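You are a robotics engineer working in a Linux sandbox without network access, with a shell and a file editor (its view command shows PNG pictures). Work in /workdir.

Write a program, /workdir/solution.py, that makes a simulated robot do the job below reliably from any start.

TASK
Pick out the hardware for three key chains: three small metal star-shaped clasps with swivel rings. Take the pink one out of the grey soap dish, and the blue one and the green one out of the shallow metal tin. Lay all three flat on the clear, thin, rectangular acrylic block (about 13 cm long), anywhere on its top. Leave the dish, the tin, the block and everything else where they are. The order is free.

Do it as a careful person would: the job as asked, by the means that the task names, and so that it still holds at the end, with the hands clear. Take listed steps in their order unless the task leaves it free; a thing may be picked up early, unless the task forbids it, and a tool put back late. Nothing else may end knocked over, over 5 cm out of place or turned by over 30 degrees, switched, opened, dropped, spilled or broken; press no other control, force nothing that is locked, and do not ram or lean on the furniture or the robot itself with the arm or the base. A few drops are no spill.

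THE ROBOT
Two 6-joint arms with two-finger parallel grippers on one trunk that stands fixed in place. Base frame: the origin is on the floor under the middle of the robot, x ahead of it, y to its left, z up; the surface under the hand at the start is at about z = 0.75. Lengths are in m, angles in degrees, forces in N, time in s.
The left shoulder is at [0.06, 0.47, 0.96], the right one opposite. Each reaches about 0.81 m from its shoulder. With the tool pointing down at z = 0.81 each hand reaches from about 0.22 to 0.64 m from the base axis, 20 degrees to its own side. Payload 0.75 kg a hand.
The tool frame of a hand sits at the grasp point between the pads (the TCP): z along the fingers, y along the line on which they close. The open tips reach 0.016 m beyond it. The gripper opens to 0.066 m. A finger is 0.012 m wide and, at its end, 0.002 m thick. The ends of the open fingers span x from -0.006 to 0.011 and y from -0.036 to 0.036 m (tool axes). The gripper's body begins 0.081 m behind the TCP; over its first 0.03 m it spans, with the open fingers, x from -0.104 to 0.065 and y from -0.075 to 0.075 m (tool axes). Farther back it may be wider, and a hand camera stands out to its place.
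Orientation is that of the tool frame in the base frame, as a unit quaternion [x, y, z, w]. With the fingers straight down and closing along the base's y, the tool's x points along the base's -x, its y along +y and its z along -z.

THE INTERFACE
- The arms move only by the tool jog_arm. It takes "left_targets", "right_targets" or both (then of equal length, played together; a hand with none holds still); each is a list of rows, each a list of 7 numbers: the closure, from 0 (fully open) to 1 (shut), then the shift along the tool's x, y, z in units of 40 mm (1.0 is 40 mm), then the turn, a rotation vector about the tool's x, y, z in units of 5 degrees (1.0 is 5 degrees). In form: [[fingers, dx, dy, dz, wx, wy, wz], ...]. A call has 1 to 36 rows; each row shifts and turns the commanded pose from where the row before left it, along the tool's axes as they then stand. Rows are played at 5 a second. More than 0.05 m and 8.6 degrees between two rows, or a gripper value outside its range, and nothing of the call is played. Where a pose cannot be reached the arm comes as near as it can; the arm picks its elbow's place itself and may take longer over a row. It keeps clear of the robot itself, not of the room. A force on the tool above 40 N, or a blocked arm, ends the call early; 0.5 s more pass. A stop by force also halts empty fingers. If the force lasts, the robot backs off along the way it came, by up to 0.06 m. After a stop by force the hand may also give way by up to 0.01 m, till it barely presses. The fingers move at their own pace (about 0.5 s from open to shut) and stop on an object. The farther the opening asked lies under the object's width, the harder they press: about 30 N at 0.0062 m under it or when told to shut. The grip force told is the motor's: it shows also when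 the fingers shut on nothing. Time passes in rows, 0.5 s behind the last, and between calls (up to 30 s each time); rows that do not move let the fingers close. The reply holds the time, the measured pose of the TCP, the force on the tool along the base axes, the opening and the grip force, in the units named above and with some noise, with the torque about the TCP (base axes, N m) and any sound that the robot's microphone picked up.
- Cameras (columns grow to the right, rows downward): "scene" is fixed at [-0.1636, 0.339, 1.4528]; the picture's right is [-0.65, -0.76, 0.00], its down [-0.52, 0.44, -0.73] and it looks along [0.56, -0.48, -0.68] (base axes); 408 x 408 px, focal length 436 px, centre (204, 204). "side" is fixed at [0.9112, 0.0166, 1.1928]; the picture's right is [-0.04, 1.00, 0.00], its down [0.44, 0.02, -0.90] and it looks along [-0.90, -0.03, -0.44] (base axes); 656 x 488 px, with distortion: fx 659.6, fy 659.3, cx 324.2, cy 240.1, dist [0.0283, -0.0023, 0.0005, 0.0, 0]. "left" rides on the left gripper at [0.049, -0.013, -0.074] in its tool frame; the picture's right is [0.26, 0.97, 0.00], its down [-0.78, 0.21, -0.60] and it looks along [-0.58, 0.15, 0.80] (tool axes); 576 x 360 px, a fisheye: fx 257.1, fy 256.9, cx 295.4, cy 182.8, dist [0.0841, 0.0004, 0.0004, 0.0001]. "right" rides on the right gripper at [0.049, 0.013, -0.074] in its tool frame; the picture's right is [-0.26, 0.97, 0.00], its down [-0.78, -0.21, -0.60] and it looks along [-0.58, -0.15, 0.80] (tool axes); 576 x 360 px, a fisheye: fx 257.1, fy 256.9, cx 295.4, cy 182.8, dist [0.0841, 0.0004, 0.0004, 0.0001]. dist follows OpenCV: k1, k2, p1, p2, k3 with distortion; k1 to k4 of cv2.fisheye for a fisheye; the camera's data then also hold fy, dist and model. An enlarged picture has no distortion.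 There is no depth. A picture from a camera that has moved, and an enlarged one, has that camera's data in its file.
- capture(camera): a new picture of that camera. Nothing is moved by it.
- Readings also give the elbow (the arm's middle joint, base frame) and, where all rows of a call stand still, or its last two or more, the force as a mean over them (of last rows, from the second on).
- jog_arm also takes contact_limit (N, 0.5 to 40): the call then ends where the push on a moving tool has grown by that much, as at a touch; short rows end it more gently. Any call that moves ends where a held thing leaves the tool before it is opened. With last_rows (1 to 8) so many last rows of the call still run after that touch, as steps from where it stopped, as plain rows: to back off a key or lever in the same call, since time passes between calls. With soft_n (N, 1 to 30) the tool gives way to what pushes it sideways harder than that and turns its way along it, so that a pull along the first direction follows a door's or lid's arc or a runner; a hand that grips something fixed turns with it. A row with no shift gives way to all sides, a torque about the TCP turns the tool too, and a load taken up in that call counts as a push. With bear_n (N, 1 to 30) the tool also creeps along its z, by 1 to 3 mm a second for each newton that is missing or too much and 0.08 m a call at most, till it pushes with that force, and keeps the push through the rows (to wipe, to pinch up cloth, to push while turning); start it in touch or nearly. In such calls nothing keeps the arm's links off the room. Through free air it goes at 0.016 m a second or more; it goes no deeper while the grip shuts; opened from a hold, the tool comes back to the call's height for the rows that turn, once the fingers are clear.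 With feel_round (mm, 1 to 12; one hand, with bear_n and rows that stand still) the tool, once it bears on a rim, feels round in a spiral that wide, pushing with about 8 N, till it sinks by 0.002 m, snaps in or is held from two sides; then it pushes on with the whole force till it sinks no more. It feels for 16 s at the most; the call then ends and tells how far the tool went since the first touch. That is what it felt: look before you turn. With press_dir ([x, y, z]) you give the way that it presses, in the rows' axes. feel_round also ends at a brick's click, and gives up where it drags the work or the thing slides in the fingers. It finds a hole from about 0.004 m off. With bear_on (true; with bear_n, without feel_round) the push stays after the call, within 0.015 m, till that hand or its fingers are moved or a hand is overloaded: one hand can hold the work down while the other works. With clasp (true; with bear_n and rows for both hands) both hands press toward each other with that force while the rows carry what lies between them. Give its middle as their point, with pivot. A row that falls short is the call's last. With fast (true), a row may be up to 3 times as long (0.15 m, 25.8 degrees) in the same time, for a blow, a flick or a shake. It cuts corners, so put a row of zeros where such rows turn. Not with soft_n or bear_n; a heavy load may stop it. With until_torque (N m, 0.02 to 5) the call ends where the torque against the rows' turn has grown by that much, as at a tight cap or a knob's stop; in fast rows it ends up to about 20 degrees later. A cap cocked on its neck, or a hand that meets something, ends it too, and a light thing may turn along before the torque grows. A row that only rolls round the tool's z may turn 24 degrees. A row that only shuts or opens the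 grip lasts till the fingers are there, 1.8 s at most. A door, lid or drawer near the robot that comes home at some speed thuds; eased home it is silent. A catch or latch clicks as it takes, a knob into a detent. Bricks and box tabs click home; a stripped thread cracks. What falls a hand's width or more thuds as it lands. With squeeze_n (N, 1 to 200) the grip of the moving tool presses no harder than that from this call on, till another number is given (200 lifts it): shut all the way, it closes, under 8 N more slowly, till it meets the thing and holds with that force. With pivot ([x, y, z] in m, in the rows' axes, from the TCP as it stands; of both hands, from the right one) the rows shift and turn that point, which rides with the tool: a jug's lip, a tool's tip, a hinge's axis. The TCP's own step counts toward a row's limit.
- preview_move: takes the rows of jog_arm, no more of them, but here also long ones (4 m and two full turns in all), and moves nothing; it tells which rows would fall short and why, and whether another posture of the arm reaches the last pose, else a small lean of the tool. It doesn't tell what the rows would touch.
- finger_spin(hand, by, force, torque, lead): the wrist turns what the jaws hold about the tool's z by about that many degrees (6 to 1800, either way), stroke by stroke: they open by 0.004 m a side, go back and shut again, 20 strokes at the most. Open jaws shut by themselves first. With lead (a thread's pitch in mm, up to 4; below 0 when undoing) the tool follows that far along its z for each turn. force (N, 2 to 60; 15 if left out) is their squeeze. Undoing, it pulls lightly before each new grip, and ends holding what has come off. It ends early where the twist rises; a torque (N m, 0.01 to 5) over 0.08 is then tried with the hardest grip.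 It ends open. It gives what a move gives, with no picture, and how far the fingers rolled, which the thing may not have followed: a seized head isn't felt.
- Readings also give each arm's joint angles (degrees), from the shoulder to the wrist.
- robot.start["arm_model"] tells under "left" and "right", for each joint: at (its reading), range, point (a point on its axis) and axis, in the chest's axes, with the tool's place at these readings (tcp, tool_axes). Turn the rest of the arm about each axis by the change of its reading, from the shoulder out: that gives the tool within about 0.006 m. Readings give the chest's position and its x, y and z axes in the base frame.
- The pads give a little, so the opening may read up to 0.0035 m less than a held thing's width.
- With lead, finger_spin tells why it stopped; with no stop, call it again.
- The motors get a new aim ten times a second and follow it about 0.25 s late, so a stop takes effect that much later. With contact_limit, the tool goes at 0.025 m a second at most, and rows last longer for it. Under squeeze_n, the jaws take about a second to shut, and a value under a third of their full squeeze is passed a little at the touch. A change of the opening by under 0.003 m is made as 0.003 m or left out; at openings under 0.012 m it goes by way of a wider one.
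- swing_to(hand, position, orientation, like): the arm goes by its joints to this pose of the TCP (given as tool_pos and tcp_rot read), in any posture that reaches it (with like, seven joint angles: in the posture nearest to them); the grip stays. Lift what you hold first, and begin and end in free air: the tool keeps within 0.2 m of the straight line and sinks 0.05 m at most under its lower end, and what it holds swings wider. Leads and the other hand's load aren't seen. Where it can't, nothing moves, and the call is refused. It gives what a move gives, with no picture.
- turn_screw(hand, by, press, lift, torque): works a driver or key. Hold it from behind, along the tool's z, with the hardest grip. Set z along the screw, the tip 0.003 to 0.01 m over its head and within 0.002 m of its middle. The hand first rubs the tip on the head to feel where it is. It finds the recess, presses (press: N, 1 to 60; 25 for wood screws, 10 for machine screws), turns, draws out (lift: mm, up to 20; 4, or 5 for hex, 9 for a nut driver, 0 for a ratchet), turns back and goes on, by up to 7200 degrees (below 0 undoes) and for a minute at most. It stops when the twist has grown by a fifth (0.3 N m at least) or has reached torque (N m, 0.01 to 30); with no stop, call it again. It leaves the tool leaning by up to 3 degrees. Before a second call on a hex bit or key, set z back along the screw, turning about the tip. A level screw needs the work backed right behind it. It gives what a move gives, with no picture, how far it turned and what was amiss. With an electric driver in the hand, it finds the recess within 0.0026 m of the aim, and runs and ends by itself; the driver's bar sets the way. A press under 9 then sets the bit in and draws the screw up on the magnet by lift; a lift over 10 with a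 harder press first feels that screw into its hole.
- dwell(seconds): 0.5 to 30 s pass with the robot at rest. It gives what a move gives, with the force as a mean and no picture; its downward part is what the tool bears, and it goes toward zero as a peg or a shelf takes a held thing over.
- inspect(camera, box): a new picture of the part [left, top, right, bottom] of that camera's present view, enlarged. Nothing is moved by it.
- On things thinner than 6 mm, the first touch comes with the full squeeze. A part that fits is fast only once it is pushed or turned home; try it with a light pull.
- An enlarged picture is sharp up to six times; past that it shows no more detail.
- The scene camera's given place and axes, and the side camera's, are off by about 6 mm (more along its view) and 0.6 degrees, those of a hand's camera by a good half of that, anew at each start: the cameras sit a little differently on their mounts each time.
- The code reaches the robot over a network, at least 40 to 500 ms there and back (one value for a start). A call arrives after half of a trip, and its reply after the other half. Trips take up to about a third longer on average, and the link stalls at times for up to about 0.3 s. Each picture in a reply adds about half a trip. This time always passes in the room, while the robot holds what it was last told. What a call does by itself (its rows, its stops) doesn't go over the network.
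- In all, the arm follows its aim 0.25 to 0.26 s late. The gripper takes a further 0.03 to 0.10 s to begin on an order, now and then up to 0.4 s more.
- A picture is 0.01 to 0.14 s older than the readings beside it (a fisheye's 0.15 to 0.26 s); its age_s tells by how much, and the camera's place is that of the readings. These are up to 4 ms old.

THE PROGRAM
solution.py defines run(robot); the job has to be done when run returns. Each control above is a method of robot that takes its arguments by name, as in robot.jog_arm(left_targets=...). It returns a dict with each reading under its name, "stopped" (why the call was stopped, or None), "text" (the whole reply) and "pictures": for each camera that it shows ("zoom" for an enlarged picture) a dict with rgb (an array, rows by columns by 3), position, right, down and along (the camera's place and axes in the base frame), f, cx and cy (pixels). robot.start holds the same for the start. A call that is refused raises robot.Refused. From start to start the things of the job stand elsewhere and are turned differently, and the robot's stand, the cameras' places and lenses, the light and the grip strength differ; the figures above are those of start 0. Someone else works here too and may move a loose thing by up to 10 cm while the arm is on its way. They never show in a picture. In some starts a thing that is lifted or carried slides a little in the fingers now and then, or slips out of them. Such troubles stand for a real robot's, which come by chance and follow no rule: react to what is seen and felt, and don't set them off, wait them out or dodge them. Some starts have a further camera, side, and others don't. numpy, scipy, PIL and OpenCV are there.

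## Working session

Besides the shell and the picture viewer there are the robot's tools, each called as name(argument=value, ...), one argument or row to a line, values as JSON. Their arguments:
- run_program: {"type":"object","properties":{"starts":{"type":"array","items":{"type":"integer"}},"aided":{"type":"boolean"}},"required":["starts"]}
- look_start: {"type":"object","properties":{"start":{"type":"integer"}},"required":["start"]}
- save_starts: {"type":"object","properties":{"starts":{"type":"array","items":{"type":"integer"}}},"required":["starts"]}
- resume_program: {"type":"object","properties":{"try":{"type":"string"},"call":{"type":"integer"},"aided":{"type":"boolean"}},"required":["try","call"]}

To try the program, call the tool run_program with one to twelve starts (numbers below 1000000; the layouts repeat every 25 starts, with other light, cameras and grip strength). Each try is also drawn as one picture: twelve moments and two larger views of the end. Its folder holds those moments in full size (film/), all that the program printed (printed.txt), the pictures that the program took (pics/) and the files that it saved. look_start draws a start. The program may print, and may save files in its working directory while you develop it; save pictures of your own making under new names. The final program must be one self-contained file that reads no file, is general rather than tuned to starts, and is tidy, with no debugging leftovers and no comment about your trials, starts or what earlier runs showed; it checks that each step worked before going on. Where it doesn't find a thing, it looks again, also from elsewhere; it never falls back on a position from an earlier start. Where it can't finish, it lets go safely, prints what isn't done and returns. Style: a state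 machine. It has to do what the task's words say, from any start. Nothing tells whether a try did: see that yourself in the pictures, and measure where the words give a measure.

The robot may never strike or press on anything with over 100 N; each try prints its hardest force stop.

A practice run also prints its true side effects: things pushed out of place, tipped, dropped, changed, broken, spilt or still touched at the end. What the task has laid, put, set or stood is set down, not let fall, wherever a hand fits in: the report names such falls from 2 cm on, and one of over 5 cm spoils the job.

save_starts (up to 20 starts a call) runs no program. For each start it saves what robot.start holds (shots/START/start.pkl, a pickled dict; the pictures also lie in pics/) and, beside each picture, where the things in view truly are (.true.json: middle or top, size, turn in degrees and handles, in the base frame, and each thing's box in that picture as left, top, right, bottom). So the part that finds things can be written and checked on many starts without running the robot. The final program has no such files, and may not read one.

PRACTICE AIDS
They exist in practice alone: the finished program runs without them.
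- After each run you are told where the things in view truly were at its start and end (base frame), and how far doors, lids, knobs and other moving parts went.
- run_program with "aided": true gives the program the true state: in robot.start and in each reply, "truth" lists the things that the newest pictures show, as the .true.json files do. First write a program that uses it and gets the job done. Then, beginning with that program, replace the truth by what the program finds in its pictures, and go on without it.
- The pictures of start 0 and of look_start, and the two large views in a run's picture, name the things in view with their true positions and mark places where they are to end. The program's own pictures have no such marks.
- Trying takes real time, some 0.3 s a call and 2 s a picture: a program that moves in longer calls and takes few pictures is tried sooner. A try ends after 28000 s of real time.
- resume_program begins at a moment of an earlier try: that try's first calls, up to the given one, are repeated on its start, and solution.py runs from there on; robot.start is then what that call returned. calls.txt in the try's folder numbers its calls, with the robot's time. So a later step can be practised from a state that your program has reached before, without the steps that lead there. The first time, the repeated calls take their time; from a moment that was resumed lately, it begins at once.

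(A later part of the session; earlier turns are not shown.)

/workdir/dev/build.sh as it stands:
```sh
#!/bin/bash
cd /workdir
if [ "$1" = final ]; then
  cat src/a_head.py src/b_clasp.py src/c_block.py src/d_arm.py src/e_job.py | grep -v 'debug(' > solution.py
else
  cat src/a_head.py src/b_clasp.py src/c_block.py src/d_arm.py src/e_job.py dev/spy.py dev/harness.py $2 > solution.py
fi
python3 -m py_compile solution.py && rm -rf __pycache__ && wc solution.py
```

```bash
cd /workdir; cat src/d_arm.py
```

```text
# ---------------------------------------------------------------- arms

class Trouble(Exception):
    """A step did not work; the state machine backs off and tries again."""


class Arm:
    """One arm with its hand camera. Targets are poses of the fingers' ends in the room."""
    ENDS = Pose(Rotation.identity(), FINGER_END)
    WRIST_REACH = 0.578         # from the shoulder, with some bend left in the elbow
    HAND_LENGTH = 0.216         # from the wrist to the fingers' ends

    def __init__(self, robot, side):
        self.robot, self.side, start = robot, side, robot.start
        self.shoulder = np.add(start["chest position"], start["arm_model"][side]["point"][1])
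        self.outward = np.sign(self.shoulder[1])
        self.lens = start["pictures"][side]
        self.take_readings(start)
        self.aim = self.reading
        self.mount = self.reading.inv() * camera_pose(self.lens)
        self.finger_shift, self.finger_contrast = np.zeros(3), 0.0
        self.skew = Rotation.identity()     # turns the orientation as read into the true one
        self.skew_known = False
        self.opening = FULL_OPENING
        self.sinking_lag = 8 * MM           # how far the hand stays above its command when sinking freely

    def take_readings(self, reply):
        self.reading = Pose(Rotation.from_quat(reply[self.side + "_tcp_rot"]),
                            np.array(reply[self.side + "_tool_pos"], float))
        self.width = reply[self.side + "_width"]

    @property
    def tool(self):
        return Pose(self.skew * self.reading.rot, self.reading.pos)

    @property
    def ends(self):
        return self.tool * self.ENDS

    @property
    def camera(self):
        return self.tool * Pose(self.mount.rot, self.mount.pos - self.finger_shift)

    @property
    def lag(self):
        return self.reading.pos[2] - self.aim.pos[2]

    def wrist_angle(self, yaw, pos):
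        return wrap(yaw - bearing(pos - self.shoulder))

    def wrist_allows(self, yaw, pos):
        return abs(self.wrist_angle(yaw - self.skew.as_rotvec()[2], pos)) < (160 if self.skew_known else 150) * DEG

    def lean_needed(self, pos):
        """How far the hand must lean for the wrist to stay in reach of the shoulder."""
        back = self.shoulder - pos
        span = np.linalg.norm(back)
        cosine = (span ** 2 + self.HAND_LENGTH ** 2 - self.WRIST_REACH ** 2) / (2 * span * self.HAND_LENGTH)
        return max(np.arccos(back[2] / span) - np.arccos(np.clip(cosine, -1, 1)), 0.0)

    def hinge(self, pos):
        return heading(bearing(pos - self.shoulder) - np.pi / 2)

    def target(self, pos, yaw):
        """Fingers down at a place, leaning outward only as far as the reach asks."""
        return Pose(tool_rotation(yaw, self.lean_needed(pos) * self.hinge(pos)), np.array(pos, float))

    def drive(self, goal, hold=0, **options):
        """Take the commanded TCP pose to a goal, turning the way that the wrist allows."""
        begin, height = self.aim, self.reading.pos[2]
        yaw, lean = tool_yaw(begin.rot), tool_lean(begin.rot)
        shift, tip = goal.pos - begin.pos, tool_lean(goal.rot) - lean
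        spin = (self.wrist_angle(tool_yaw(goal.rot), goal.pos) - self.wrist_angle(yaw, begin.pos)
                + wrap(bearing(goal.pos - self.shoulder) - bearing(begin.pos - self.shoulder)))
        count = int(max(np.linalg.norm(shift) / 0.025, (abs(spin) + np.linalg.norm(tip)) / (8 * DEG))) + 1
        poses = [Pose(tool_rotation(yaw + share * spin, lean + share * tip), begin.pos + share * shift)
                 for share in np.linspace(0, 1, count + 1)]
        poses += [goal] * hold
        steps = [a.inv() * b for a, b in zip(poses, poses[1:])]
        rows = [np.r_[1 - self.opening / FULL_OPENING, step.pos / 0.04, step.rot.as_rotvec() / (5 * DEG)].tolist()
                for step in steps]
        for first in range(0, len(rows), 36):
            reply = self.robot.jog_arm(**{self.side + "_targets": rows[first:first + 36]}, **options)
            self.take_readings(reply)
            if reply["stopped"] or "out of reach" in reply["text"] or "would meet" in reply["text"]:
                self.aim = self.reading
                raise Trouble(f"the {self.side} arm was stopped: {reply['stopped'] or 'it cannot get there'}")
        self.aim = goal
        if height - self.reading.pos[2] > 0.06:
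            self.sinking_lag = max(self.lag, 8 * MM)

    def move(self, target, hold=0):
        """Command a pose; the soft arm comes to rest within about a centimetre of it."""
        tool = target * self.ENDS.inv()
        self.drive(Pose(self.skew.inv() * tool.rot, tool.pos), hold)

    def nudge(self, target, hold=0):
        """Add what is missing between the present pose and a target to the command."""
        tool = target * self.ENDS.inv()
        turn = self.skew.inv() * tool.rot * self.reading.rot.inv()
        self.drive(Pose(turn * self.aim.rot, self.aim.pos + tool.pos - self.reading.pos), hold)

    def settle(self, target, tolerance):
        """Work through the joints' friction until the hand is at a target; the height may be a little off."""
        for _ in range(8):
            miss = self.ends.pos - target.pos
            level = abs(miss[2]) < 3.5 * MM
            if (level and np.linalg.norm(miss[:2]) < tolerance
                    and (self.ends.rot * target.rot.inv()).magnitude() < 0.8 * DEG):
                break
            if self.lag > self.sinking_lag + 5 * MM:
                raise Trouble("the fingers have met something")
            self.nudge(Pose(target.rot, target.pos + level * miss[2] * UP))
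        self.drive(self.aim, hold=1)

    def swing(self, rise):
        """Raise the command by the shoulder joint alone, which does not drag the fingers along a surface."""
        lever = np.linalg.norm((self.aim.pos - self.shoulder)[:2])
        turn = Rotation.from_rotvec(rise / lever * self.hinge(self.aim.pos))
        self.drive(Pose(turn, self.shoulder - turn.apply(self.shoulder)) * self.aim)

    def touch_down(self, target, beyond):
        """Sink to a target, and so far beyond it at most. Tells whether the hand came to rest on something."""
        free_lag, stalled = -np.inf, False
        for _ in range(30):
            height = self.ends.pos[2]
            if height < target.pos[2] - beyond:
                break
            step = np.clip((height - target.pos[2]) / 2, 1.5 * MM, 1.5 * MM if stalled else 5 * MM)
            if stalled:
                self.swing(-step)
            else:
                self.nudge(Pose(target.rot, np.r_[target.pos[:2], height - step]))
            if height - self.ends.pos[2] > 0.55 * step:
                free_lag, stalled = max(self.lag, free_lag), False
            elif self.lag > self.sinking_lag + 4 * MM or (stalled and self.lag > free_lag + 2 * MM):
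                return True
            else:
                stalled = free_lag > -np.inf
        return False

    def lift_off(self):
        self.swing(max(self.lag, 0) + 0.017)

    def grip(self, opening):
        """Move the fingers and wait until they rest. A stop only means that the clasp has settled in them."""
        self.opening = opening
        for _ in range(5):
            before = self.width
            try:
                self.drive(self.aim, hold=4, squeeze_n=SQUEEZE)
            except Trouble:
                continue
            if abs(self.width - before) < 0.3 * MM:
                break

    def enlarge(self, box):
        """An enlarged picture. The exposure varies, so one that is washed out is taken again."""
        pictures = []
        while not pictures or (len(pictures) < 4 and washed_out(pictures[-1]) > 0.1):
            reply = self.robot.inspect(camera=self.side, box=[int(edge) for edge in box])
            pictures.append(reply["pictures"]["zoom"])
        picture = min(pictures, key=washed_out)
        self.reading = camera_pose(picture) * self.mount.inv()
        return picture

    def look(self, point, reach):
        """An enlarged view of the level square that reaches so far about a point."""
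        wide = View(self.lens, self.camera)
        pixels = wide.plan_pixels(lying(point, tool_yaw(self.tool.rot)), reach, reach / 4).reshape(-1, 2)
        low, high = np.maximum(pixels.min(0), [60, 0]), np.minimum(pixels.max(0), wide.size - [60, 0])
        if np.any(high - low < 20):
            raise Trouble("the place to look at is out of view")
        view = View(self.enlarge([*low, *high]), self.camera)
        for side in (-1, 1):
            view.hide(self.tool.apply(finger_outline(self.width, side, 0.04)))
        return view

    def calibrate_fingers(self):
        """Find where the camera truly sits relative to the open fingers."""
        wide = View(self.lens, self.mount)
        pixels = wide.project(finger_edges(self.width)[0])
        picture = self.enlarge([*(pixels.min(0) - 30), *(pixels.max(0) + 30)])
        shift, contrast = fit_fingers(View(picture, self.mount), self.width)
        if contrast > self.finger_contrast:
            self.finger_shift, self.finger_contrast = shift, contrast

    def calibrate_skew(self, sightings):
        """Find the error of the orientation readings from sightings of one still point.

        Each sighting holds the tool's reading and the point in the camera's frame. The arm's
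        small shifts are read well, so only the right skew makes them all agree. Gives the
        point's place in the room, or None where they cannot be made to agree.
        """
        camera = Pose(self.mount.rot, self.mount.pos - self.finger_shift)
        before = self.skew

        def places(x):
            skew = Rotation.from_rotvec(x[:3]) * before
            return np.array([(Pose(skew * tool.rot, tool.pos) * camera).apply(x[3] * point)
                             for tool, point in sightings])

        def misfit(x):
            spread = places(x) - places(x).mean(0)
            return np.r_[spread.ravel() / (0.7 * MM), x[:3] / (6 * DEG), (x[3] - 1) / 0.01]

        fit = least_squares(misfit, [0, 0, 0, 1], x_scale=0.01)
        if np.abs(fit.fun[:-4]).max() > 5:
            return None
        self.skew, self.skew_known = Rotation.from_rotvec(fit.x[:3]) * before, True
        return places(fit.x)[-1]
```

```bash
cd /workdir; cat src/b_clasp.py src/c_block.py; cat dev/harness.py; cat dev/spy.py; diff -r src /tmp/src_024
```

```text
# ---------------------------------------------------------------- clasps

class Grip:
    """A way to take a clasp: the fingers' middle, the direction of their closing and the width between them."""

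    def __init__(self, middle, degrees, width, risk=0.0):
        self.pose, self.width, self.risk = lying(flat(middle) * MM, degrees * DEG), width * MM, risk

    def slope(self, clasp):
        """How much higher one finger meets a leaning clasp than the other."""
        return self.width * abs((clasp * self.pose).rot.apply([1, 0, 0])[2])

    def on(self, clasp):
        """The grip's place in the room, level with the lower of the two points that the fingers meet."""
        pose = clasp * self.pose
        return lying(pose.pos - self.slope(clasp) / 2 * UP, pose.yaw)


class Shape:
    """The outline of a clasp, given in mm with the star's middle at the origin and the ring toward +x.

    Its grips go from a notch of the star to the tip opposite, or lengthwise.
    """
    STEP = 0.25 * MM
    HALF = 35 * MM

    def __init__(self, frame, gate, barrel, ring, grips):
        circle = [ring + 5.6 * heading(a)[:2] for a in np.linspace(0, 2 * np.pi, 25)]
        ticks = np.arange(-140, 141) * self.STEP
        grid = np.stack(np.meshgrid(ticks, ticks), -1)
        gap = np.full(grid.shape[:2], np.inf)
        for line, radius in ((frame, 1.25), (gate, 1.0), (barrel, 2.1), (circle, 0.95)):
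            line = np.array(line, float) * MM
            for a, b in zip(line, line[1:]):
                share = np.clip((grid - a) @ (b - a) / ((b - a) @ (b - a)), 0, 1)
                gap = np.minimum(gap, np.linalg.norm(grid - a - share[..., None] * (b - a), axis=-1) - radius * MM)
        self.mask = np.clip(0.5 - gap / self.STEP, 0, 1).astype(np.float32)
        near = (gap < 2 * MM)[::2, ::2]
        self.points = flat(grid[::2, ::2][near])
        self.cover = blur(self.mask, 2.4)[::2, ::2][near]
        self.wire = self.points[self.cover > 0.7]
        self.hull = flat(cv2.convexHull(grid[gap < 0].astype(np.float32))[:, 0])
        self.grips = grips

    def covers(self, points):
        """For points in the clasp's frame, 1 on its wire and 0 beside it."""
        return sample(self.mask, (points + self.HALF) / self.STEP)


def star_corner(index):
    return (6.8 if index % 2 else 13.1) * heading(36 * DEG * index)[:2]


LARGE = Shape(frame=[star_corner(i) for i in range(-1, 8)] + [star_corner(i) for i in range(6, -1, -1)] + [(20, 0)],
              gate=[star_corner(i) for i in (7, 8, 9)], barrel=[(20.5, 0), (23, 0)], ring=(25.1, 0),
              grips=[Grip((-0.8, -2.1), 36, 24.9), Grip((-0.8, 2.1), 144, 24.9, risk=0.2),
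                     Grip((1.7, 1.4), 72, 24.9, risk=0.2), Grip((10.9, 0), 0, 41.6, risk=0.4)])
SMALL = Shape(frame=[(-3.3, 7.7), (-3.9, 2.4), (-10.8, 0.4), (-3.9, -2.6), (-3.6, -10.2), (1.6, -4.8),
                     (8.8, -6.8), (5.5, -1.0), (9.2, 5.8)],
              gate=[(9.2, 6.0), (2.5, 5.9), (-2.5, 7.7)], barrel=[(9, -0.6), (12.8, 0)], ring=(15.5, 0.4),
              grips=[Grip((0, 0), 105, 19), Grip((-0.5, -2), 70, 19.5, risk=0.2), Grip((5, 0.4), 0, 34, risk=0.4)])
SHAPES = {"pink": LARGE, "blue": SMALL, "green": LARGE}


def tint(rgb, colour):
    """How much more of a colour each pixel has than the picture's bright background."""
    light = blur(rgb, 0.8) + 1
    level = light.mean(2)
    white = np.median((light / level[..., None])[level >= np.median(level)], axis=0)
    red, green, blue = np.moveaxis(light / white / 160, 2, 0)
    if colour == "pink":
        return np.minimum(red - green, 2.5 * (blue - green) + 0.1)
    if colour == "green":
        return np.minimum(green - red, 1.3 * (green - blue))
    return np.minimum(blue - red, 4 * (blue - green) + 0.05)


def set_apart(rgb, wire_pixels, other_pixels):
    """A picture that is 1 on a wire and 0 around it, by the blend of colours that parts them best here."""
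    light = blur(rgb, 0.8)
    wire, other = (light[tuple(np.round(pixels).astype(int).T[::-1])] for pixels in (wire_pixels, other_pixels))
    blend = np.linalg.solve(np.cov(wire.T) + np.cov(other.T) + 9 * np.eye(3), wire.mean(0) - other.mean(0))
    low, high = np.median(other @ blend), np.median(wire @ blend)
    return (light @ blend - low) / max(high - low, 1e-6)


def fit_clasp(view, colouring, shape, guess):
    """Refine a clasp's pose, first on its tint and then free of its reflection. Gives pose and likeness, 1 at best."""
    ray = guess.pos - view.camera.pos
    ray /= np.linalg.norm(ray)
    scale = view.pixels_per_metre(guess.pos)

    def pose(x):
        return Pose(Rotation.from_rotvec(x[3:6]) * guess.rot, guess.pos + x[:3])

    x = np.array([0, 0, 0, 0, 0, 0, 1.0, 0])
    for softness, by_tint in ((1.0 * MM, True), (0.7 * MM, False), (0.5 * MM, False)):
        pixels = view.project(pose(x).apply(shape.points))
        shown = view.shows(pixels) & (sample(view.clear, pixels) > 0.99)
        points, pixels, cover = shape.points[shown], pixels[shown], shape.cover[shown]
        if shown.mean() < 0.35:
            return guess, 0.0
        level = np.percentile(sample(colouring, pixels[cover > 0.8]), 70)
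        if by_tint:
            wire = colouring / max(level, 0.1)
        elif level > 0.04:
            wire = set_apart(view.rgb, pixels[cover > 0.8], pixels[cover < 0.1])
        else:
            return guess, 0.0
        wire = blur(np.clip((wire - 0.25) / 0.5, 0, 1), softness * scale)

        def misfit(x):
            seen = sample(wire, view.project(pose(x).apply(points)))
            return np.r_[seen - x[6] * cover - x[7], x[3:5] / (5 * DEG), x[:3] @ ray / 0.02, 15 * (x[6] - 0.9)]

        x = least_squares(misfit, x, x_scale=[MM] * 3 + [0.05] * 5, max_nfev=15, ftol=1e-3).x
    seen = sample(wire, view.project(pose(x).apply(points)))
    return pose(x), np.corrcoef(seen, cover)[0, 1] * shown.mean() ** 0.25 if seen.std() > 0.05 else 0.0


def find_clasp(view, colour, near, reach, like=None):
    """The best match for a clasp within reach of a point, and its likeness.

    It may lie any way round and either side up, unless a pose is given that it must be like.
    Where nothing flat matches well, it may be leaning on a wall.
    """
    shape, colouring, step = SHAPES[colour], tint(view.rgb, colour), 0.75 * MM
    pixels = view.plan_pixels(lying(near, 0), reach + Shape.HALF, step)
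    plan = cv2.remap(np.clip(colouring / 0.3, 0, 1), pixels, None, cv2.INTER_LINEAR)
    plan = blur(plan, 1) - blur(plan, 4)
    mask, side = blur(shape.mask, 3), 2 * round(Shape.HALF / step) + 1
    matches = []
    for face_down in [like.face_down] if like else [False, True]:
        for yaw in like.yaw + np.arange(-40, 41, 8) * DEG if like else np.arange(0, 360, 8) * DEG:
            warp = lying(near, yaw, face_down).rot.as_matrix()[:2, :2] * Shape.STEP / step
            template = cv2.warpAffine(mask, np.c_[warp, side // 2 - warp.sum(1) * (len(mask) // 2)], (side, side))
            _, score, _, spot = cv2.minMaxLoc(cv2.matchTemplate(plan, template, cv2.TM_CCORR))
            offset = flat(np.array(spot) + side // 2 - len(plan) // 2) * step
            matches.append((score, lying(near + offset, yaw, face_down)))
    guesses = []
    for _, guess in sorted(matches, key=lambda match: -match[0]):
        if len(guesses) < 4 and all(np.linalg.norm(guess.pos - other.pos) > 5 * MM
                                    or (guess.rot * other.rot.inv()).magnitude() > 20 * DEG for other in guesses):
            guesses.append(guess)

    def best_fit(guesses):
        return max((fit_clasp(view, colouring, shape, guess) for guess in guesses), key=lambda fit: fit[1])

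    pose, likeness = best_fit(guesses + ([like] if like else []))
    if 0.4 < likeness < 0.85:
        tilts = [Rotation.from_rotvec(35 * DEG * heading(way)) for way in np.arange(0, 360, 60) * DEG]
        leaning = best_fit([Pose(tilt * pose.rot, pose.pos) for tilt in tilts])
        if leaning[1] > max(likeness + 0.06, 0.75):
            return leaning
    return pose, likeness


def crowding(view, shape, pose, grip):
    """How much the places for a grip's fingers differ from the floor under the clasp, as walls and things do."""
    light = np.log(blur(view.rgb, 1) + 20)

    def colours(points):
        pixels = view.project(pose.apply(points))
        return np.stack([sample(channel, pixels) for channel in np.moveaxis(light, 2, 0)], -1)

    floor = np.median(colours(shape.points[shape.cover < 0.05]), axis=0)
    outward, across = np.mgrid[4:24, -6:7].reshape(2, -1) * MM
    worst = 0.0
    for side in (-1, 1):
        points = grip.pose.apply(flat(np.c_[side * (grip.width / 2 + outward), across]))
        free = np.linalg.norm(points[:, None] - shape.wire[::4], axis=-1).min(1) > 2.5 * MM
        weights = free * np.exp(-outward / 0.012)
        worst = max(worst, np.average(((colours(points) - floor) ** 2).sum(1), weights=weights))
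    return np.sqrt(worst)


# ---------------------------------------------------------------- the block

def cloth_plan(view, plane, half):
    """A plan in millimetre steps: brightness, redness, and where it shows bare cloth or clear acrylic."""
    pixels = view.plan_pixels(plane, half, MM)
    light = cv2.remap(np.log(blur(view.rgb, 0.8) + 10), pixels, None, cv2.INTER_LINEAR)
    bright, hue = light.mean(2), light[..., ::2] - light[..., 1:2]
    bare = view.shows(pixels)
    bare &= bright > np.percentile(bright[bare], 85) - 0.45
    bare &= cv2.erode(cv2.dilate(bare.astype(np.uint8), np.ones((7, 7))), np.ones((13, 13))) > 0    # off wide shadows
    bare &= np.linalg.norm(blur(hue, 0.7) - np.median(hue[bare], axis=0), axis=-1) < 0.055
    return np.stack([bright, hue[..., 0], cv2.erode(bare.astype(np.float32), np.ones((3, 3)))], -1)


def upright_edges(plan):
    """Two signs of an acrylic edge along a plan's columns, each up to 1: a step in redness, and a thin line."""
    bright, red, bare = np.moveaxis(plan, 2, 0).copy()
    inner = cv2.erode(bare, np.ones((1, 5)))

    def smooth(image, sigma):
        weight, total = (cv2.GaussianBlur(part, (0, 0), sigma, sigmaY=4) for part in (bare, image * bare))
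        return total / (weight + 1e-6)

    def against_noise(signal, floor):
        return inner * signal / np.hypot(signal, max(4 * np.median(np.abs(signal[inner > 0.5])), floor))

    step = against_noise(np.gradient(smooth(red, 1.2) - smooth(red, 3.5), axis=1), 3e-4)
    line = against_noise(smooth(bright, 0.7) - smooth(bright, 1.6), 1e-3) ** 2
    return step, cv2.GaussianBlur(line, (3, 1), 1) - 0.3 * inner


def side_supports(plan, camera, half, offsets):
    """The length of edge seen on the two sides that lie across a plan's x axis, for each place of the block.

    It is given twice: for a block that looks redder than the cloth, and for one that looks paler, as in glare.
    """
    length, middle = 2 * round(half[1] - 3) + 1, len(plan) // 2
    step, line = (cv2.blur(sign, (1, length))[offsets + middle] * length for sign in upright_edges(plan))
    supports = []
    for side in (-1, 1):
        top = offsets + side * half[0]
        foot = top + side * np.maximum(side * (camera[0] - top), 0) * BLOCK_HEIGHT / (camera[2] * MM + BLOCK_HEIGHT)
        top, foot = (np.round(edge).astype(int) + middle for edge in (top, foot))
        supports.append([(line[:, top] + line[:, foot]) / 2 - redder * side * step[:, foot] for redder in (1, -1)])
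    return np.array(supports)


def match_block(view, guess, reach, yaws, pull=0.0):
    """The best match for the block's top near a guess, and the length of edge (mm) seen on each of its sides.

    The pull, in mm of edge per mm squared, keeps it at the guess where the sides in view leave it free.
    """
    offsets = np.arange(-round(reach / MM), round(reach / MM) + 1)
    plan = cloth_plan(view, guess, reach + 0.075)
    best = (-np.inf,)
    for yaw in yaws:
        plane, middle = guess * lying([0, 0, 0], yaw), len(plan) // 2
        camera = plane.inv().apply(view.camera.pos) / MM
        square = cv2.warpAffine(plan, cv2.getRotationMatrix2D((middle, middle), yaw / DEG, 1), plan.shape[:2])
        ends = side_supports(square, camera, BLOCK_HALF / MM, offsets)
        flanks = side_supports(square.swapaxes(0, 1), camera[[1, 0, 2]], BLOCK_HALF[::-1] / MM, offsets).swapaxes(2, 3)
        score = 1.5 * ends.sum(0) + 0.8 * flanks.sum(0) + 0.4 * flanks.min(0)      # one long edge alone proves little
        score -= pull * (offsets ** 2 + offsets[:, None] ** 2)
        hue, row, column = np.unravel_index(score.argmax(), score.shape)
        if score.max() > best[0]:
            best = (score.max(), plane * lying(flat(offsets[[column, row]]) * MM, 0),
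                    np.r_[ends[:, hue, row, column], flanks[:, hue, row, column]])
    return best[1:]


def shows_flanks(sides):
    return sides[2:].min() > 25


def shows_whole_block(sides):
    """Whether both flanks and an end were seen; the other end may jut over the table's edge."""
    return shows_flanks(sides) and sides[:2].max() > 15 and sides.sum() > 140

DEBUG=[]
def debug(*a): DEBUG.append(f'[{len(SPY.log)-1}] '+' '.join(str(x) for x in a))
_print=print
def print(*a): debug(*a);_print(*a)
def run(robot):
    global SPY
    SPY=robot=Spy(robot)
    try: Job(robot).run()
    finally: robot.save();open('debug.txt','w').write('\n'.join(DEBUG)+'\n')

# ================= development harness
import pickle
class Spy:
    def __init__(s, robot):
        s.r = robot; s.start = robot.start; s.Refused = robot.Refused; s.log = [('start', {}, robot.start)]; s.truth = robot.start.get('truth')
    def __getattr__(s, name):
        def call(**kw):
            r = getattr(s.r, name)(**kw); s.log.append((name, kw, r))
            if r.get('truth'): s.truth = r['truth']
            return r
        return call
    def note(s, tag, **kw): s.log.append(('note', dict(kw, tag=tag), {}))
    def save(s): pickle.dump(s.log, open('log.pkl', 'wb'))
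def mm(v): return np.round(np.array(v) * 1000, 1)
def dg(r): return np.round(r.as_rotvec() / DEG, 1)
diff -r src/a_head.py /tmp/src_024/a_head.py
32d31
< CLIPPED = 252                   # pixel level
91,104d89
< def washed_out(picture):
<     """The share of a picture in which a colour is clipped."""
<     return (picture["rgb"].max(2) >= CLIPPED).mean()
< 
< 
< def unclipped(rgb):
<     """A picture with its clipped colours made up from the others, as for the bright background."""
<     light = rgb.astype(np.float32) + 1e-3
<     whole = light[light.max(2) < CLIPPED]
<     bright = whole[whole.max(1) >= np.percentile(whole.max(1), 75)]
<     white = np.median(bright / bright.mean(1, keepdims=True), axis=0)
<     return np.where(light < CLIPPED, light, (light / white).max(2, keepdims=True) * white)
< 
< 
150c135
<         self.picture, self.camera, self.rgb = picture, camera, unclipped(picture["rgb"])
---
>         self.picture, self.camera, self.rgb = picture, camera, picture["rgb"]
diff -r src/d_arm.py /tmp/src_024/d_arm.py
159,164c159
<         """An enlarged picture. The exposure varies, so one that is washed out is taken again."""
<         pictures = []
<         while not pictures or (len(pictures) < 4 and washed_out(pictures[-1]) > 0.1):
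<             reply = self.robot.inspect(camera=self.side, box=[int(edge) for edge in box])
<             pictures.append(reply["pictures"]["zoom"])
<         picture = min(pictures, key=washed_out)
---
>         picture = self.robot.inspect(camera=self.side, box=[int(edge) for edge in box])["pictures"]["zoom"]
diff -r src/e_job.py /tmp/src_024/e_job.py
21,27d20
< def straddles(block, clasp, grip):
<     """Whether some of a grip's finger ends would come down on the block and some beside it."""
<     spread = grip.width / 2 + GRIP_GAP + 2 * MM
<     corners = grip.on(clasp).apply(flat([(x, y) for x in (-spread, spread) for y in (-7 * MM, 7 * MM)]))
<     return len(set(edge_margin(block.inv().apply(corners)[:, None]) > 0)) > 1
< 
< 
252d244
<                  + 0.8 * bool(self.block and straddles(self.block, clasp, grip))
```

```bash
cd /workdir; dev/build.sh; grep -c flip solution.py
```

```text
 1170  6551 55428 solution.py
0
```

run_program(
  starts=[200,203,208,209,210,211],
  aided=true,
)

```text
start 200: the program ran to its end; ended at 304 s after 225 calls; force stops 0; side effects: none; picture: runs/031_start200/film.png
truly, at the start (base frame, m): star key clasp middle [0.338, -0.219, 0.761], turned -95.0 degrees; acrylic block top [0.301, -0.06, 0.759], turned -87.0 degrees; star key clasp middle [0.371, 0.146, 0.756], turned -90.0 degrees; star key clasp middle [0.37, 0.196, 0.756], turned -90.0 degrees; thick paintbrush middle [0.481, -0.033, 0.845], turned 124.0 degrees; clay cat charm middle [0.41, -0.14, 0.757], turned -90.0 degrees; pink clasp gate middle [0.33, -0.226, 0.762], turned to -0.0 degrees (shut 0.0, open 28.0); soap dish middle [0.34, -0.22, 0.762], turned 0.0 degrees; pink swivel ring middle [0.348, -0.242, 0.761],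 turned to 2.8 degrees (shut 0.0, open 360.0); yellow swivel ring middle [0.405, -0.117, 0.752], turned to -0.0 degrees (shut -100.0, open 100.0); medium paintbrush middle [0.487, -0.018, 0.832], turned 127.0 degrees; bear key charm middle [0.396, -0.067, 0.754], turned -90.0 degrees; case snap tab middle [0.52, -0.052, 0.817], turned to -0.0 degrees (shut 0.0, open 25.0); thin paintbrush middle [0.485, -0.007, 0.826], turned 154.0 degrees; paper rinse cup middle [0.469, -0.009, 0.806], turned -90.0 degrees; acrylic block middle [0.301, -0.06, 0.754], turned -87.0 degrees
truly, at the end (base frame, m): star key clasp middle [0.294, -0.091, 0.761], turned -68.0 degrees; acrylic block top [0.299, -0.059, 0.759], turned -86.0 degrees; star key clasp middle [0.294, -0.058, 0.761], turned -138.0 degrees; star key clasp middle [0.292, -0.018, 0.761], turned -71.0 degrees; unpainted bear middle [0.321, 0.41, 0.754], turned -75.0 degrees; unpainted bear middle [0.301, 0.48, 0.754], turned -110.0 degrees; unpainted heart middle [0.384, 0.45, 0.754], turned -80.0 degrees; soap dish middle [0.338, -0.218, 0.762], turned 0.0 degrees; unpainted heart middle [0.399, 0.515, 0.754], turned -125.0 degrees; acrylic clay roller middle [0.36, 0.593, 0.762], turned -87.0 degrees; silicone clay shaper middle [0.51, 0.455, 0.753], turned 7.0 degrees; small baking tin middle [0.362, 0.172, 0.757], turned -90.0 degrees; varnish brush middle [0.54, 0.41, 0.754], turned -10.0 degrees; ink pad lid middle [0.568, -0.39, 0.763], turned to -0.0 degrees (shut 0.0, open 170.0); clay cat charm middle [0.41, -0.14, 0.757], turned -90.0 degrees; ink pad middle [0.57, -0.39, 0.755], turned -82.0 degrees
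truly, parts that move: pink clasp gate turns from 0 (shut) to 28 (open) degrees: -0 at the start, -0 to -0 on the way, -0 at the end; pink swivel ring turns from 0 (shut) to 360 (open) degrees: 2.8 at the start, 2.1 to 2.8 on the way, 2.2 at the end; yellow swivel ring turns from -100 (shut) to 100 (open) degrees: -0 at the start, -0 to -0 on the way, -0 at the end; case snap tab turns from 0 (shut) to 25 (open) degrees: -0 at the start, -0 to -0 on the way, -0 at the end; green clasp gate turns from 0 (shut) to 28 (open) degrees: -0 at the start, -0 to -0 on the way, -0 at the end; green swivel ring turns from 0 (shut) to 360 (open) degrees: 0 at the start, 0 to 0 on the way, 0 at the end; blue clasp gate turns from 0 (shut) to 28 (open) degrees: -0 at the start, -0 to 3.8 on the way, -0 at the end; blue swivel ring turns from 0 (shut) to 360 (open) degrees: -0 at the start, -0 to 0.1 on the way, 0.1 at the end
All three clasps lie on the block.

start 203: the program ran to its end; ended at 334 s after 261 calls; force stops 0; side effects: none; picture: runs/031_start203/film.png
truly, at the start (base frame, m): star key clasp middle [0.338, -0.219, 0.761], turned -95.0 degrees; acrylic block top [0.29, -0.023, 0.759], turned 56.0 degrees; star key clasp middle [0.371, 0.146, 0.756], turned -90.0 degrees; star key clasp middle [0.37, 0.196, 0.756], turned -90.0 degrees; thick paintbrush middle [0.481, -0.033, 0.845], turned 124.0 degrees; green clasp gate middle [0.363, 0.187, 0.756], turned to -0.0 degrees (shut 0.0, open 28.0); green swivel ring middle [0.383, 0.173, 0.756], turned to 0.0 degrees (shut 0.0, open 360.0); soap dish middle [0.34, -0.22, 0.762], turned 0.0 degrees; blue swivel ring middle [0.377, 0.158, 0.756], turned to -0.0 degrees (shut 0.0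, open 360.0); clay cat charm middle [0.41, -0.14, 0.757], turned -90.0 degrees; blue clasp gate middle [0.365, 0.151, 0.756], turned to -0.0 degrees (shut 0.0, open 28.0); small baking tin middle [0.37, 0.17, 0.757], turned -90.0 degrees; pink swivel ring middle [0.348, -0.242, 0.761], turned to 2.8 degrees (shut 0.0, open 360.0); yellow swivel ring middle [0.405, -0.117, 0.752], turned to -0.0 degrees (shut -100.0, open 100.0); medium paintbrush middle [0.487, -0.017, 0.832], turned 127.0 degrees; bear key charm middle [0.396, -0.067, 0.754], turned -90.0 degrees
truly, at the end (base frame, m): star key clasp middle [0.262, -0.055, 0.761], turned -1.0 degrees; acrylic block top [0.287, -0.021, 0.759], turned 56.0 degrees; star key clasp middle [0.282, -0.017, 0.761], turned -177.0 degrees; star key clasp middle [0.309, 0.014, 0.761], turned -111.0 degrees; unpainted bear middle [0.321, 0.41, 0.754], turned -75.0 degrees; unpainted bear middle [0.301, 0.48, 0.754], turned -110.0 degrees; unpainted heart middle [0.384, 0.45, 0.754], turned -80.0 degrees; soap dish middle [0.342, -0.219, 0.762], turned -1.0 degrees; unpainted heart middle [0.399, 0.516, 0.754], turned -125.0 degrees; acrylic clay roller middle [0.36, 0.593, 0.762], turned -87.0 degrees; silicone clay shaper middle [0.51, 0.455, 0.753], turned 7.0 degrees; small baking tin middle [0.373, 0.167, 0.757], turned -90.0 degrees; varnish brush middle [0.54, 0.41, 0.754], turned -10.0 degrees; clay cat charm middle [0.41, -0.14, 0.757], turned -90.0 degrees; ink pad lid middle [0.568, -0.39, 0.763], turned to -0.0 degrees (shut 0.0, open 170.0); ink pad middle [0.57, -0.39, 0.755], turned -82.0 degrees
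truly, parts that move: green clasp gate turns from 0 (shut) to 28 (open) degrees: -0 at the start, -0 to -0 on the way, -0 at the end; green swivel ring turns from 0 (shut) to 360 (open) degrees: 0 at the start, -0.1 to 0 on the way, -0.1 at the end; blue swivel ring turns from 0 (shut) to 360 (open) degrees: -0 at the start, -3.9 to -0 on the way, -3.8 at the end; blue clasp gate turns from 0 (shut) to 28 (open) degrees: -0 at the start, -0 to 12.1 on the way, -0 at the end; pink swivel ring turns from 0 (shut) to 360 (open) degrees: 2.8 at the start, 1.5 to 2.8 on the way, 1.6 at the end; yellow swivel ring turns from -100 (shut) to 100 (open) degrees: -0 at the start, -0 to -0 on the way, -0 at the end; pink clasp gate turns from 0 (shut) to 28 (open) degrees: -0 at the start, -0 to -0 on the way, -0 at the end; pliers handle turns from 0 (shut) to 34 (open) degrees: -0 at the start, -0 to -0 on the way, -0 at the end
carry, blue clasp: the left arm was stopped: stopped in row 1 (left hand): the held thing left the tool; the commanded pose is now the measured one
All three clasps lie on the block.

start 208: the program ran to its end; ended at 297 s after 233 calls; force stops 0; side effects: none; picture: runs/031_start208/film.png
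truly, at the start (base frame, m): star key clasp middle [0.388, -0.269, 0.761], turned -95.0 degrees; acrylic block top [0.359, -0.029, 0.759], turned -5.0 degrees; star key clasp middle [0.421, 0.096, 0.756], turned -90.0 degrees; star key clasp middle [0.42, 0.146, 0.756], turned -90.0 degrees; thick paintbrush middle [0.531, -0.083, 0.845], turned 124.0 degrees; clay cat charm middle [0.46, -0.19, 0.757], turned -90.0 degrees; pink clasp gate middle [0.38, -0.276, 0.762], turned to -0.0 degrees (shut 0.0, open 28.0); soap dish middle [0.39, -0.27, 0.762], turned 0.0 degrees; bear key charm middle [0.446, -0.117, 0.754], turned -90.0 degrees; medium paintbrush middle [0.537, -0.068, 0.832], turned 127.0 degrees; pink swivel ring middle [0.398, -0.292, 0.761], turned to 2.8 degrees (shut 0.0, open 360.0); thin paintbrush middle [0.535, -0.057, 0.826], turned 154.0 degrees; paper rinse cup middle [0.519, -0.059, 0.806], turned -90.0 degrees; clay star bead middle [0.462, -0.063, 0.754], turned -90.0 degrees; case snap tab middle [0.57, -0.102, 0.817], turned to -0.0 degrees (shut 0.0, open 25.0); acrylic block middle [0.359, -0.029, 0.754], turned -5.0 degrees
truly, at the end (base frame, m): star key clasp middle [0.384, -0.039, 0.761], turned -31.0 degrees; acrylic block top [0.359, -0.029, 0.759], turned -5.0 degrees; star key clasp middle [0.355, -0.029, 0.761], turned -98.0 degrees; star key clasp middle [0.329, -0.024, 0.761], turned -170.0 degrees; unpainted bear middle [0.371, 0.36, 0.754], turned -75.0 degrees; unpainted bear middle [0.351, 0.43, 0.754], turned -110.0 degrees; soap dish middle [0.391, -0.269, 0.762], turned 0.0 degrees; unpainted heart middle [0.434, 0.4, 0.754], turned -80.0 degrees; unpainted heart middle [0.449, 0.465, 0.754], turned -125.0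 degrees; acrylic clay roller middle [0.41, 0.543, 0.762], turned -87.0 degrees; clay cat charm middle [0.46, -0.19, 0.757], turned -90.0 degrees; yellow swivel ring middle [0.455, -0.167, 0.752], turned to -0.0 degrees (shut -100.0, open 100.0); silicone clay shaper middle [0.56, 0.405, 0.753], turned 7.0 degrees; varnish brush middle [0.59, 0.36, 0.754], turned -10.0 degrees; soft clay lump middle [0.405, 0.66, 0.767]; bear key charm middle [0.446, -0.117, 0.754], turned -90.0 degrees
truly, parts that move: pink clasp gate turns from 0 (shut) to 28 (open) degrees: -0 at the start, -0 to -0 on the way, -0 at the end; pink swivel ring turns from 0 (shut) to 360 (open) degrees: 2.8 at the start, 2.8 to 2.8 on the way, 2.8 at the end; case snap tab turns from 0 (shut) to 25 (open) degrees: -0 at the start, -0 to -0 on the way, -0 at the end; green clasp gate turns from 0 (shut) to 28 (open) degrees: -0 at the start, -0 to -0 on the way, -0 at the end; blue clasp gate turns from 0 (shut) to 28 (open) degrees: -0 at the start, -0 to 2.8 on the way, -0 at the end; green swivel ring turns from 0 (shut) to 360 (open) degrees: 0 at the start, 0 to 0 on the way, 0 at the end; blue swivel ring turns from 0 (shut) to 360 (open) degrees: -0 at the start, -0 to 0.2 on the way, 0.2 at the end; pliers handle turns from 0 (shut) to 34 (open) degrees: -0 at the start, -0 to -0 on the way, -0 at the end
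search, blue clasp: the clasp did not keep still
All three clasps lie on the block.

start 209: the program ran to its end; ended at 294 s after 220 calls; force stops 0; side effects: none; picture: runs/031_start209/film.png
truly, at the start (base frame, m): star key clasp middle [0.338, -0.219, 0.761], turned -95.0 degrees; acrylic block top [0.286, -0.017, 0.759], turned 86.0 degrees; star key clasp middle [0.371, 0.146, 0.756], turned -90.0 degrees; star key clasp middle [0.37, 0.196, 0.756], turned -90.0 degrees; thick paintbrush middle [0.481, -0.033, 0.845], turned 124.0 degrees; paper cup middle [0.552, 0.168, 0.806], turned -90.0 degrees; bottle cap middle [0.562, 0.096, 0.841], turned -43.0 degrees; green swivel ring middle [0.383, 0.173, 0.756], turned to 0.0 degrees (shut 0.0, open 360.0); green clasp gate middle [0.363, 0.187, 0.756], turned to -0.0 degrees (shut 0.0, open 28.0); medium paintbrush middle [0.487, -0.017, 0.832], turned 127.0 degrees; blue swivel ring middle [0.377, 0.158, 0.756], turned to -0.0 degrees (shut 0.0, open 360.0); clay cat charm middle [0.41, -0.14, 0.757], turned -90.0 degrees; small baking tin middle [0.37, 0.17, 0.757], turned -90.0 degrees; blue clasp gate middle [0.365, 0.151, 0.756], turned to -0.0 degrees (shut 0.0, open 28.0); yellow swivel ring middle [0.405, -0.117, 0.752], turned to -0.0 degrees (shut -100.0, open 100.0); thin paintbrush middle [0.485, -0.006, 0.826], turned 154.0 degrees
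truly, at the end (base frame, m): star key clasp middle [0.28, -0.051, 0.761], turned -74.0 degrees; acrylic block top [0.29, -0.017, 0.759], turned 85.0 degrees; star key clasp middle [0.282, -0.016, 0.761], turned -146.0 degrees; star key clasp middle [0.287, 0.028, 0.761], turned -79.0 degrees; unpainted bear middle [0.321, 0.41, 0.754], turned -75.0 degrees; unpainted bear middle [0.301, 0.48, 0.754], turned -110.0 degrees; unpainted heart middle [0.384, 0.45, 0.754], turned -80.0 degrees; soap dish middle [0.339, -0.219, 0.762], turned 0.0 degrees; unpainted heart middle [0.399, 0.516, 0.754], turned -125.0 degrees; acrylic clay roller middle [0.36, 0.593, 0.762], turned -87.0 degrees; small baking tin middle [0.367, 0.171, 0.757], turned -90.0 degrees; silicone clay shaper middle [0.51, 0.455, 0.753], turned 7.0 degrees; varnish brush middle [0.54, 0.41, 0.754], turned -10.0 degrees; ink pad lid middle [0.568, -0.39, 0.763], turned to -0.0 degrees (shut 0.0, open 170.0); clay cat charm middle [0.41, -0.14, 0.757], turned -90.0 degrees; ink pad middle [0.57, -0.39, 0.755], turned -82.0 degrees
truly, parts that move: green swivel ring turns from 0 (shut) to 360 (open) degrees: 0 at the start, 0 to 0 on the way, 0 at the end; green clasp gate turns from 0 (shut) to 28 (open) degrees: -0 at the start, -0 to -0 on the way, -0 at the end; blue swivel ring turns from 0 (shut) to 360 (open) degrees: -0 at the start, -0.4 to -0 on the way, -0.4 at the end; blue clasp gate turns from 0 (shut) to 28 (open) degrees: -0 at the start, -0 to 2.9 on the way, -0 at the end; yellow swivel ring turns from -100 (shut) to 100 (open) degrees: -0 at the start, -0 to -0 on the way, -0 at the end; pink swivel ring turns from 0 (shut) to 360 (open) degrees: 2.8 at the start, 2.8 to 3 on the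 way, 3 at the end; case lid turns from 0 (shut) to 136 (open) degrees: 136.2 at the start, 136.2 to 136.2 on the way, 136.2 at the end; pink clasp gate turns from 0 (shut) to 28 (open) degrees: -0 at the start, -0 to -0 on the way, -0 at the end
All three clasps lie on the block.

start 210: the program ran to its end; ended at 274 s after 212 calls; force stops 0; side effects: none; picture: runs/031_start210/film.png
truly, at the start (base frame, m): star key clasp middle [0.338, -0.219, 0.761], turned -95.0 degrees; acrylic block top [0.303, -0.079, 0.759], turned 93.0 degrees; star key clasp middle [0.371, 0.146, 0.756], turned -90.0 degrees; star key clasp middle [0.37, 0.196, 0.756], turned -90.0 degrees; thick paintbrush middle [0.481, -0.033, 0.845], turned 124.0 degrees; clay cat charm middle [0.41, -0.14, 0.757], turned -90.0 degrees; medium paintbrush middle [0.487, -0.017, 0.832], turned 127.0 degrees; yellow clasp gate middle [0.418, -0.14, 0.752], turned to -0.0 degrees (shut 0.0, open 28.0); yellow swivel ring middle [0.405, -0.117, 0.752], turned to -0.0 degrees (shut -100.0, open 100.0); case snap tab middle [0.52, -0.052, 0.817], turned to -0.0 degrees (shut 0.0, open 25.0); thin paintbrush middle [0.485, -0.006, 0.826], turned 154.0 degrees; bear key charm middle [0.396, -0.067, 0.754], turned -90.0 degrees; paper rinse cup middle [0.469, -0.008, 0.806], turned -90.0 degrees; soap dish middle [0.34, -0.22, 0.762], turned 0.0 degrees; pink clasp gate middle [0.331, -0.226, 0.762], turned to -0.0 degrees (shut 0.0, open 28.0); pink swivel ring middle [0.348, -0.242, 0.761], turned to 2.8 degrees (shut 0.0, open 360.0)
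truly, at the end (base frame, m): star key clasp middle [0.3, -0.121, 0.761], turned 22.0 degrees; acrylic block top [0.303, -0.082, 0.759], turned 93.0 degrees; star key clasp middle [0.297, -0.084, 0.761], turned -141.0 degrees; star key clasp middle [0.305, -0.036, 0.761], turned -119.0 degrees; unpainted bear middle [0.321, 0.41, 0.754], turned -75.0 degrees; unpainted bear middle [0.301, 0.48, 0.754], turned -110.0 degrees; unpainted heart middle [0.384, 0.45, 0.754], turned -80.0 degrees; soap dish middle [0.341, -0.217, 0.762], turned 0.0 degrees; unpainted heart middle [0.399, 0.516, 0.754], turned -125.0 degrees; acrylic clay roller middle [0.36, 0.593, 0.762], turned -87.0 degrees; small baking tin middle [0.374, 0.164, 0.757], turned -91.0 degrees; pink clasp gate middle [0.311, -0.125, 0.761], turned to -0.0 degrees (shut 0.0, open 28.0); ink pad lid middle [0.568, -0.39, 0.763], turned to -0.0 degrees (shut 0.0, open 170.0); clay cat charm middle [0.41, -0.14, 0.757], turned -90.0 degrees; ink pad middle [0.57, -0.39, 0.755], turned -82.0 degrees; charm clasp middle [0.407, -0.137, 0.752], turned to 0.0 degrees (shut 0.0, open 360.0)
truly, parts that move: yellow clasp gate turns from 0 (shut) to 28 (open) degrees: -0 at the start, -0 to -0 on the way, -0 at the end; yellow swivel ring turns from -100 (shut) to 100 (open) degrees: -0 at the start, -0 to -0 on the way, -0 at the end; case snap tab turns from 0 (shut) to 25 (open) degrees: -0 at the start, -0 to -0 on the way, -0 at the end; pink clasp gate turns from 0 (shut) to 28 (open) degrees: -0 at the start, -0 to -0 on the way, -0 at the end; pink swivel ring turns from 0 (shut) to 360 (open) degrees: 2.8 at the start, 2.8 to 6.5 on the way, 6.4 at the end; green clasp gate turns from 0 (shut) to 28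 (open) degrees: -0 at the start, -0 to -0 on the way, -0 at the end; green swivel ring turns from 0 (shut) to 360 (open) degrees: 0 at the start, -0.1 to 0 on the way, -0.1 at the end; blue swivel ring turns from 0 (shut) to 360 (open) degrees: -0 at the start, -0 to -0 on the way, 0 at the end
All three clasps lie on the block.

start 211: the program ran to its end; ended at 438 s after 280 calls; force stops 0; side effects: none; picture: runs/031_start211/film.png
truly, at the start (base frame, m): star key clasp middle [0.338, -0.219, 0.761], turned -95.0 degrees; acrylic block top [0.298, -0.029, 0.759], turned -164.0 degrees; star key clasp middle [0.371, 0.146, 0.756], turned -90.0 degrees; star key clasp middle [0.37, 0.196, 0.756], turned -90.0 degrees; thick paintbrush middle [0.481, -0.033, 0.845], turned 124.0 degrees; clay cat charm middle [0.41, -0.14, 0.757], turned -90.0 degrees; medium paintbrush middle [0.487, -0.018, 0.832], turned 127.0 degrees; yellow swivel ring middle [0.405, -0.117, 0.752], turned to -0.0 degrees (shut -100.0, open 100.0); pink clasp gate middle [0.33, -0.226, 0.762], turned to -0.0 degrees (shut 0.0, open 28.0); soap dish middle [0.34, -0.22, 0.762], turned 0.0 degrees; pink swivel ring middle [0.348, -0.242, 0.761], turned to 2.8 degrees (shut 0.0, open 360.0); case snap tab middle [0.52, -0.052, 0.817], turned to -0.0 degrees (shut 0.0, open 25.0); thin paintbrush middle [0.485, -0.007, 0.826], turned 154.0 degrees; bear key charm middle [0.396, -0.067, 0.754], turned -90.0 degrees; paper rinse cup middle [0.469, -0.009, 0.806], turned -90.0 degrees; case lid middle [0.533, -0.076, 0.786], turned to 136.2 degrees (shut 0.0, open 136.0)
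truly, at the end (base frame, m): star key clasp middle [0.325, -0.007, 0.761], turned -117.0 degrees; acrylic block top [0.295, -0.032, 0.759], turned -164.0 degrees; star key clasp middle [0.302, -0.036, 0.761], turned -54.0 degrees; star key clasp middle [0.27, -0.032, 0.761], turned -169.0 degrees; unpainted bear middle [0.321, 0.41, 0.754], turned -75.0 degrees; unpainted bear middle [0.301, 0.48, 0.754], turned -110.0 degrees; unpainted heart middle [0.384, 0.45, 0.754], turned -80.0 degrees; soap dish middle [0.342, -0.216, 0.762], turned -2.0 degrees; unpainted heart middle [0.399, 0.515, 0.754], turned -125.0 degrees; acrylic clay roller middle [0.36, 0.593, 0.762], turned -87.0 degrees; silicone clay shaper middle [0.51, 0.455, 0.753], turned 7.0 degrees; small baking tin middle [0.38, 0.165, 0.757], turned -90.0 degrees; varnish brush middle [0.54, 0.41, 0.754], turned -10.0 degrees; clay cat charm middle [0.41, -0.14, 0.757], turned -90.0 degrees; ink pad lid middle [0.568, -0.39, 0.763], turned to -0.0 degrees (shut 0.0, open 170.0); charm clasp middle [0.407, -0.137, 0.752], turned to 0.0 degrees (shut 0.0, open 360.0)
truly, parts that move: yellow swivel ring turns from -100 (shut) to 100 (open) degrees: -0 at the start, -0 to -0 on the way, -0 at the end; pink clasp gate turns from 0 (shut) to 28 (open) degrees: -0 at the start, -0 to 28 on the way, -0 at the end; pink swivel ring turns from 0 (shut) to 360 (open) degrees: 2.8 at the start, 2.6 to 6.8 on the way, 2.6 at the end; case snap tab turns from 0 (shut) to 25 (open) degrees: -0 at the start, -0 to -0 on the way, -0 at the end; case lid turns from 0 (shut) to 136 (open) degrees: 136.2 at the start, 136.2 to 136.2 on the way, 136.2 at the end; green clasp gate turns from 0 (shut) to 28 (open) degrees: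 -0 at the start, -0 to -0 on the way, -0 at the end; green swivel ring turns from 0 (shut) to 360 (open) degrees: 0 at the start, 0 to 0 on the way, 0 at the end; blue clasp gate turns from 0 (shut) to 28 (open) degrees: -0 at the start, -0 to 3.1 on the way, -0 at the end
All three clasps lie on the block.
```

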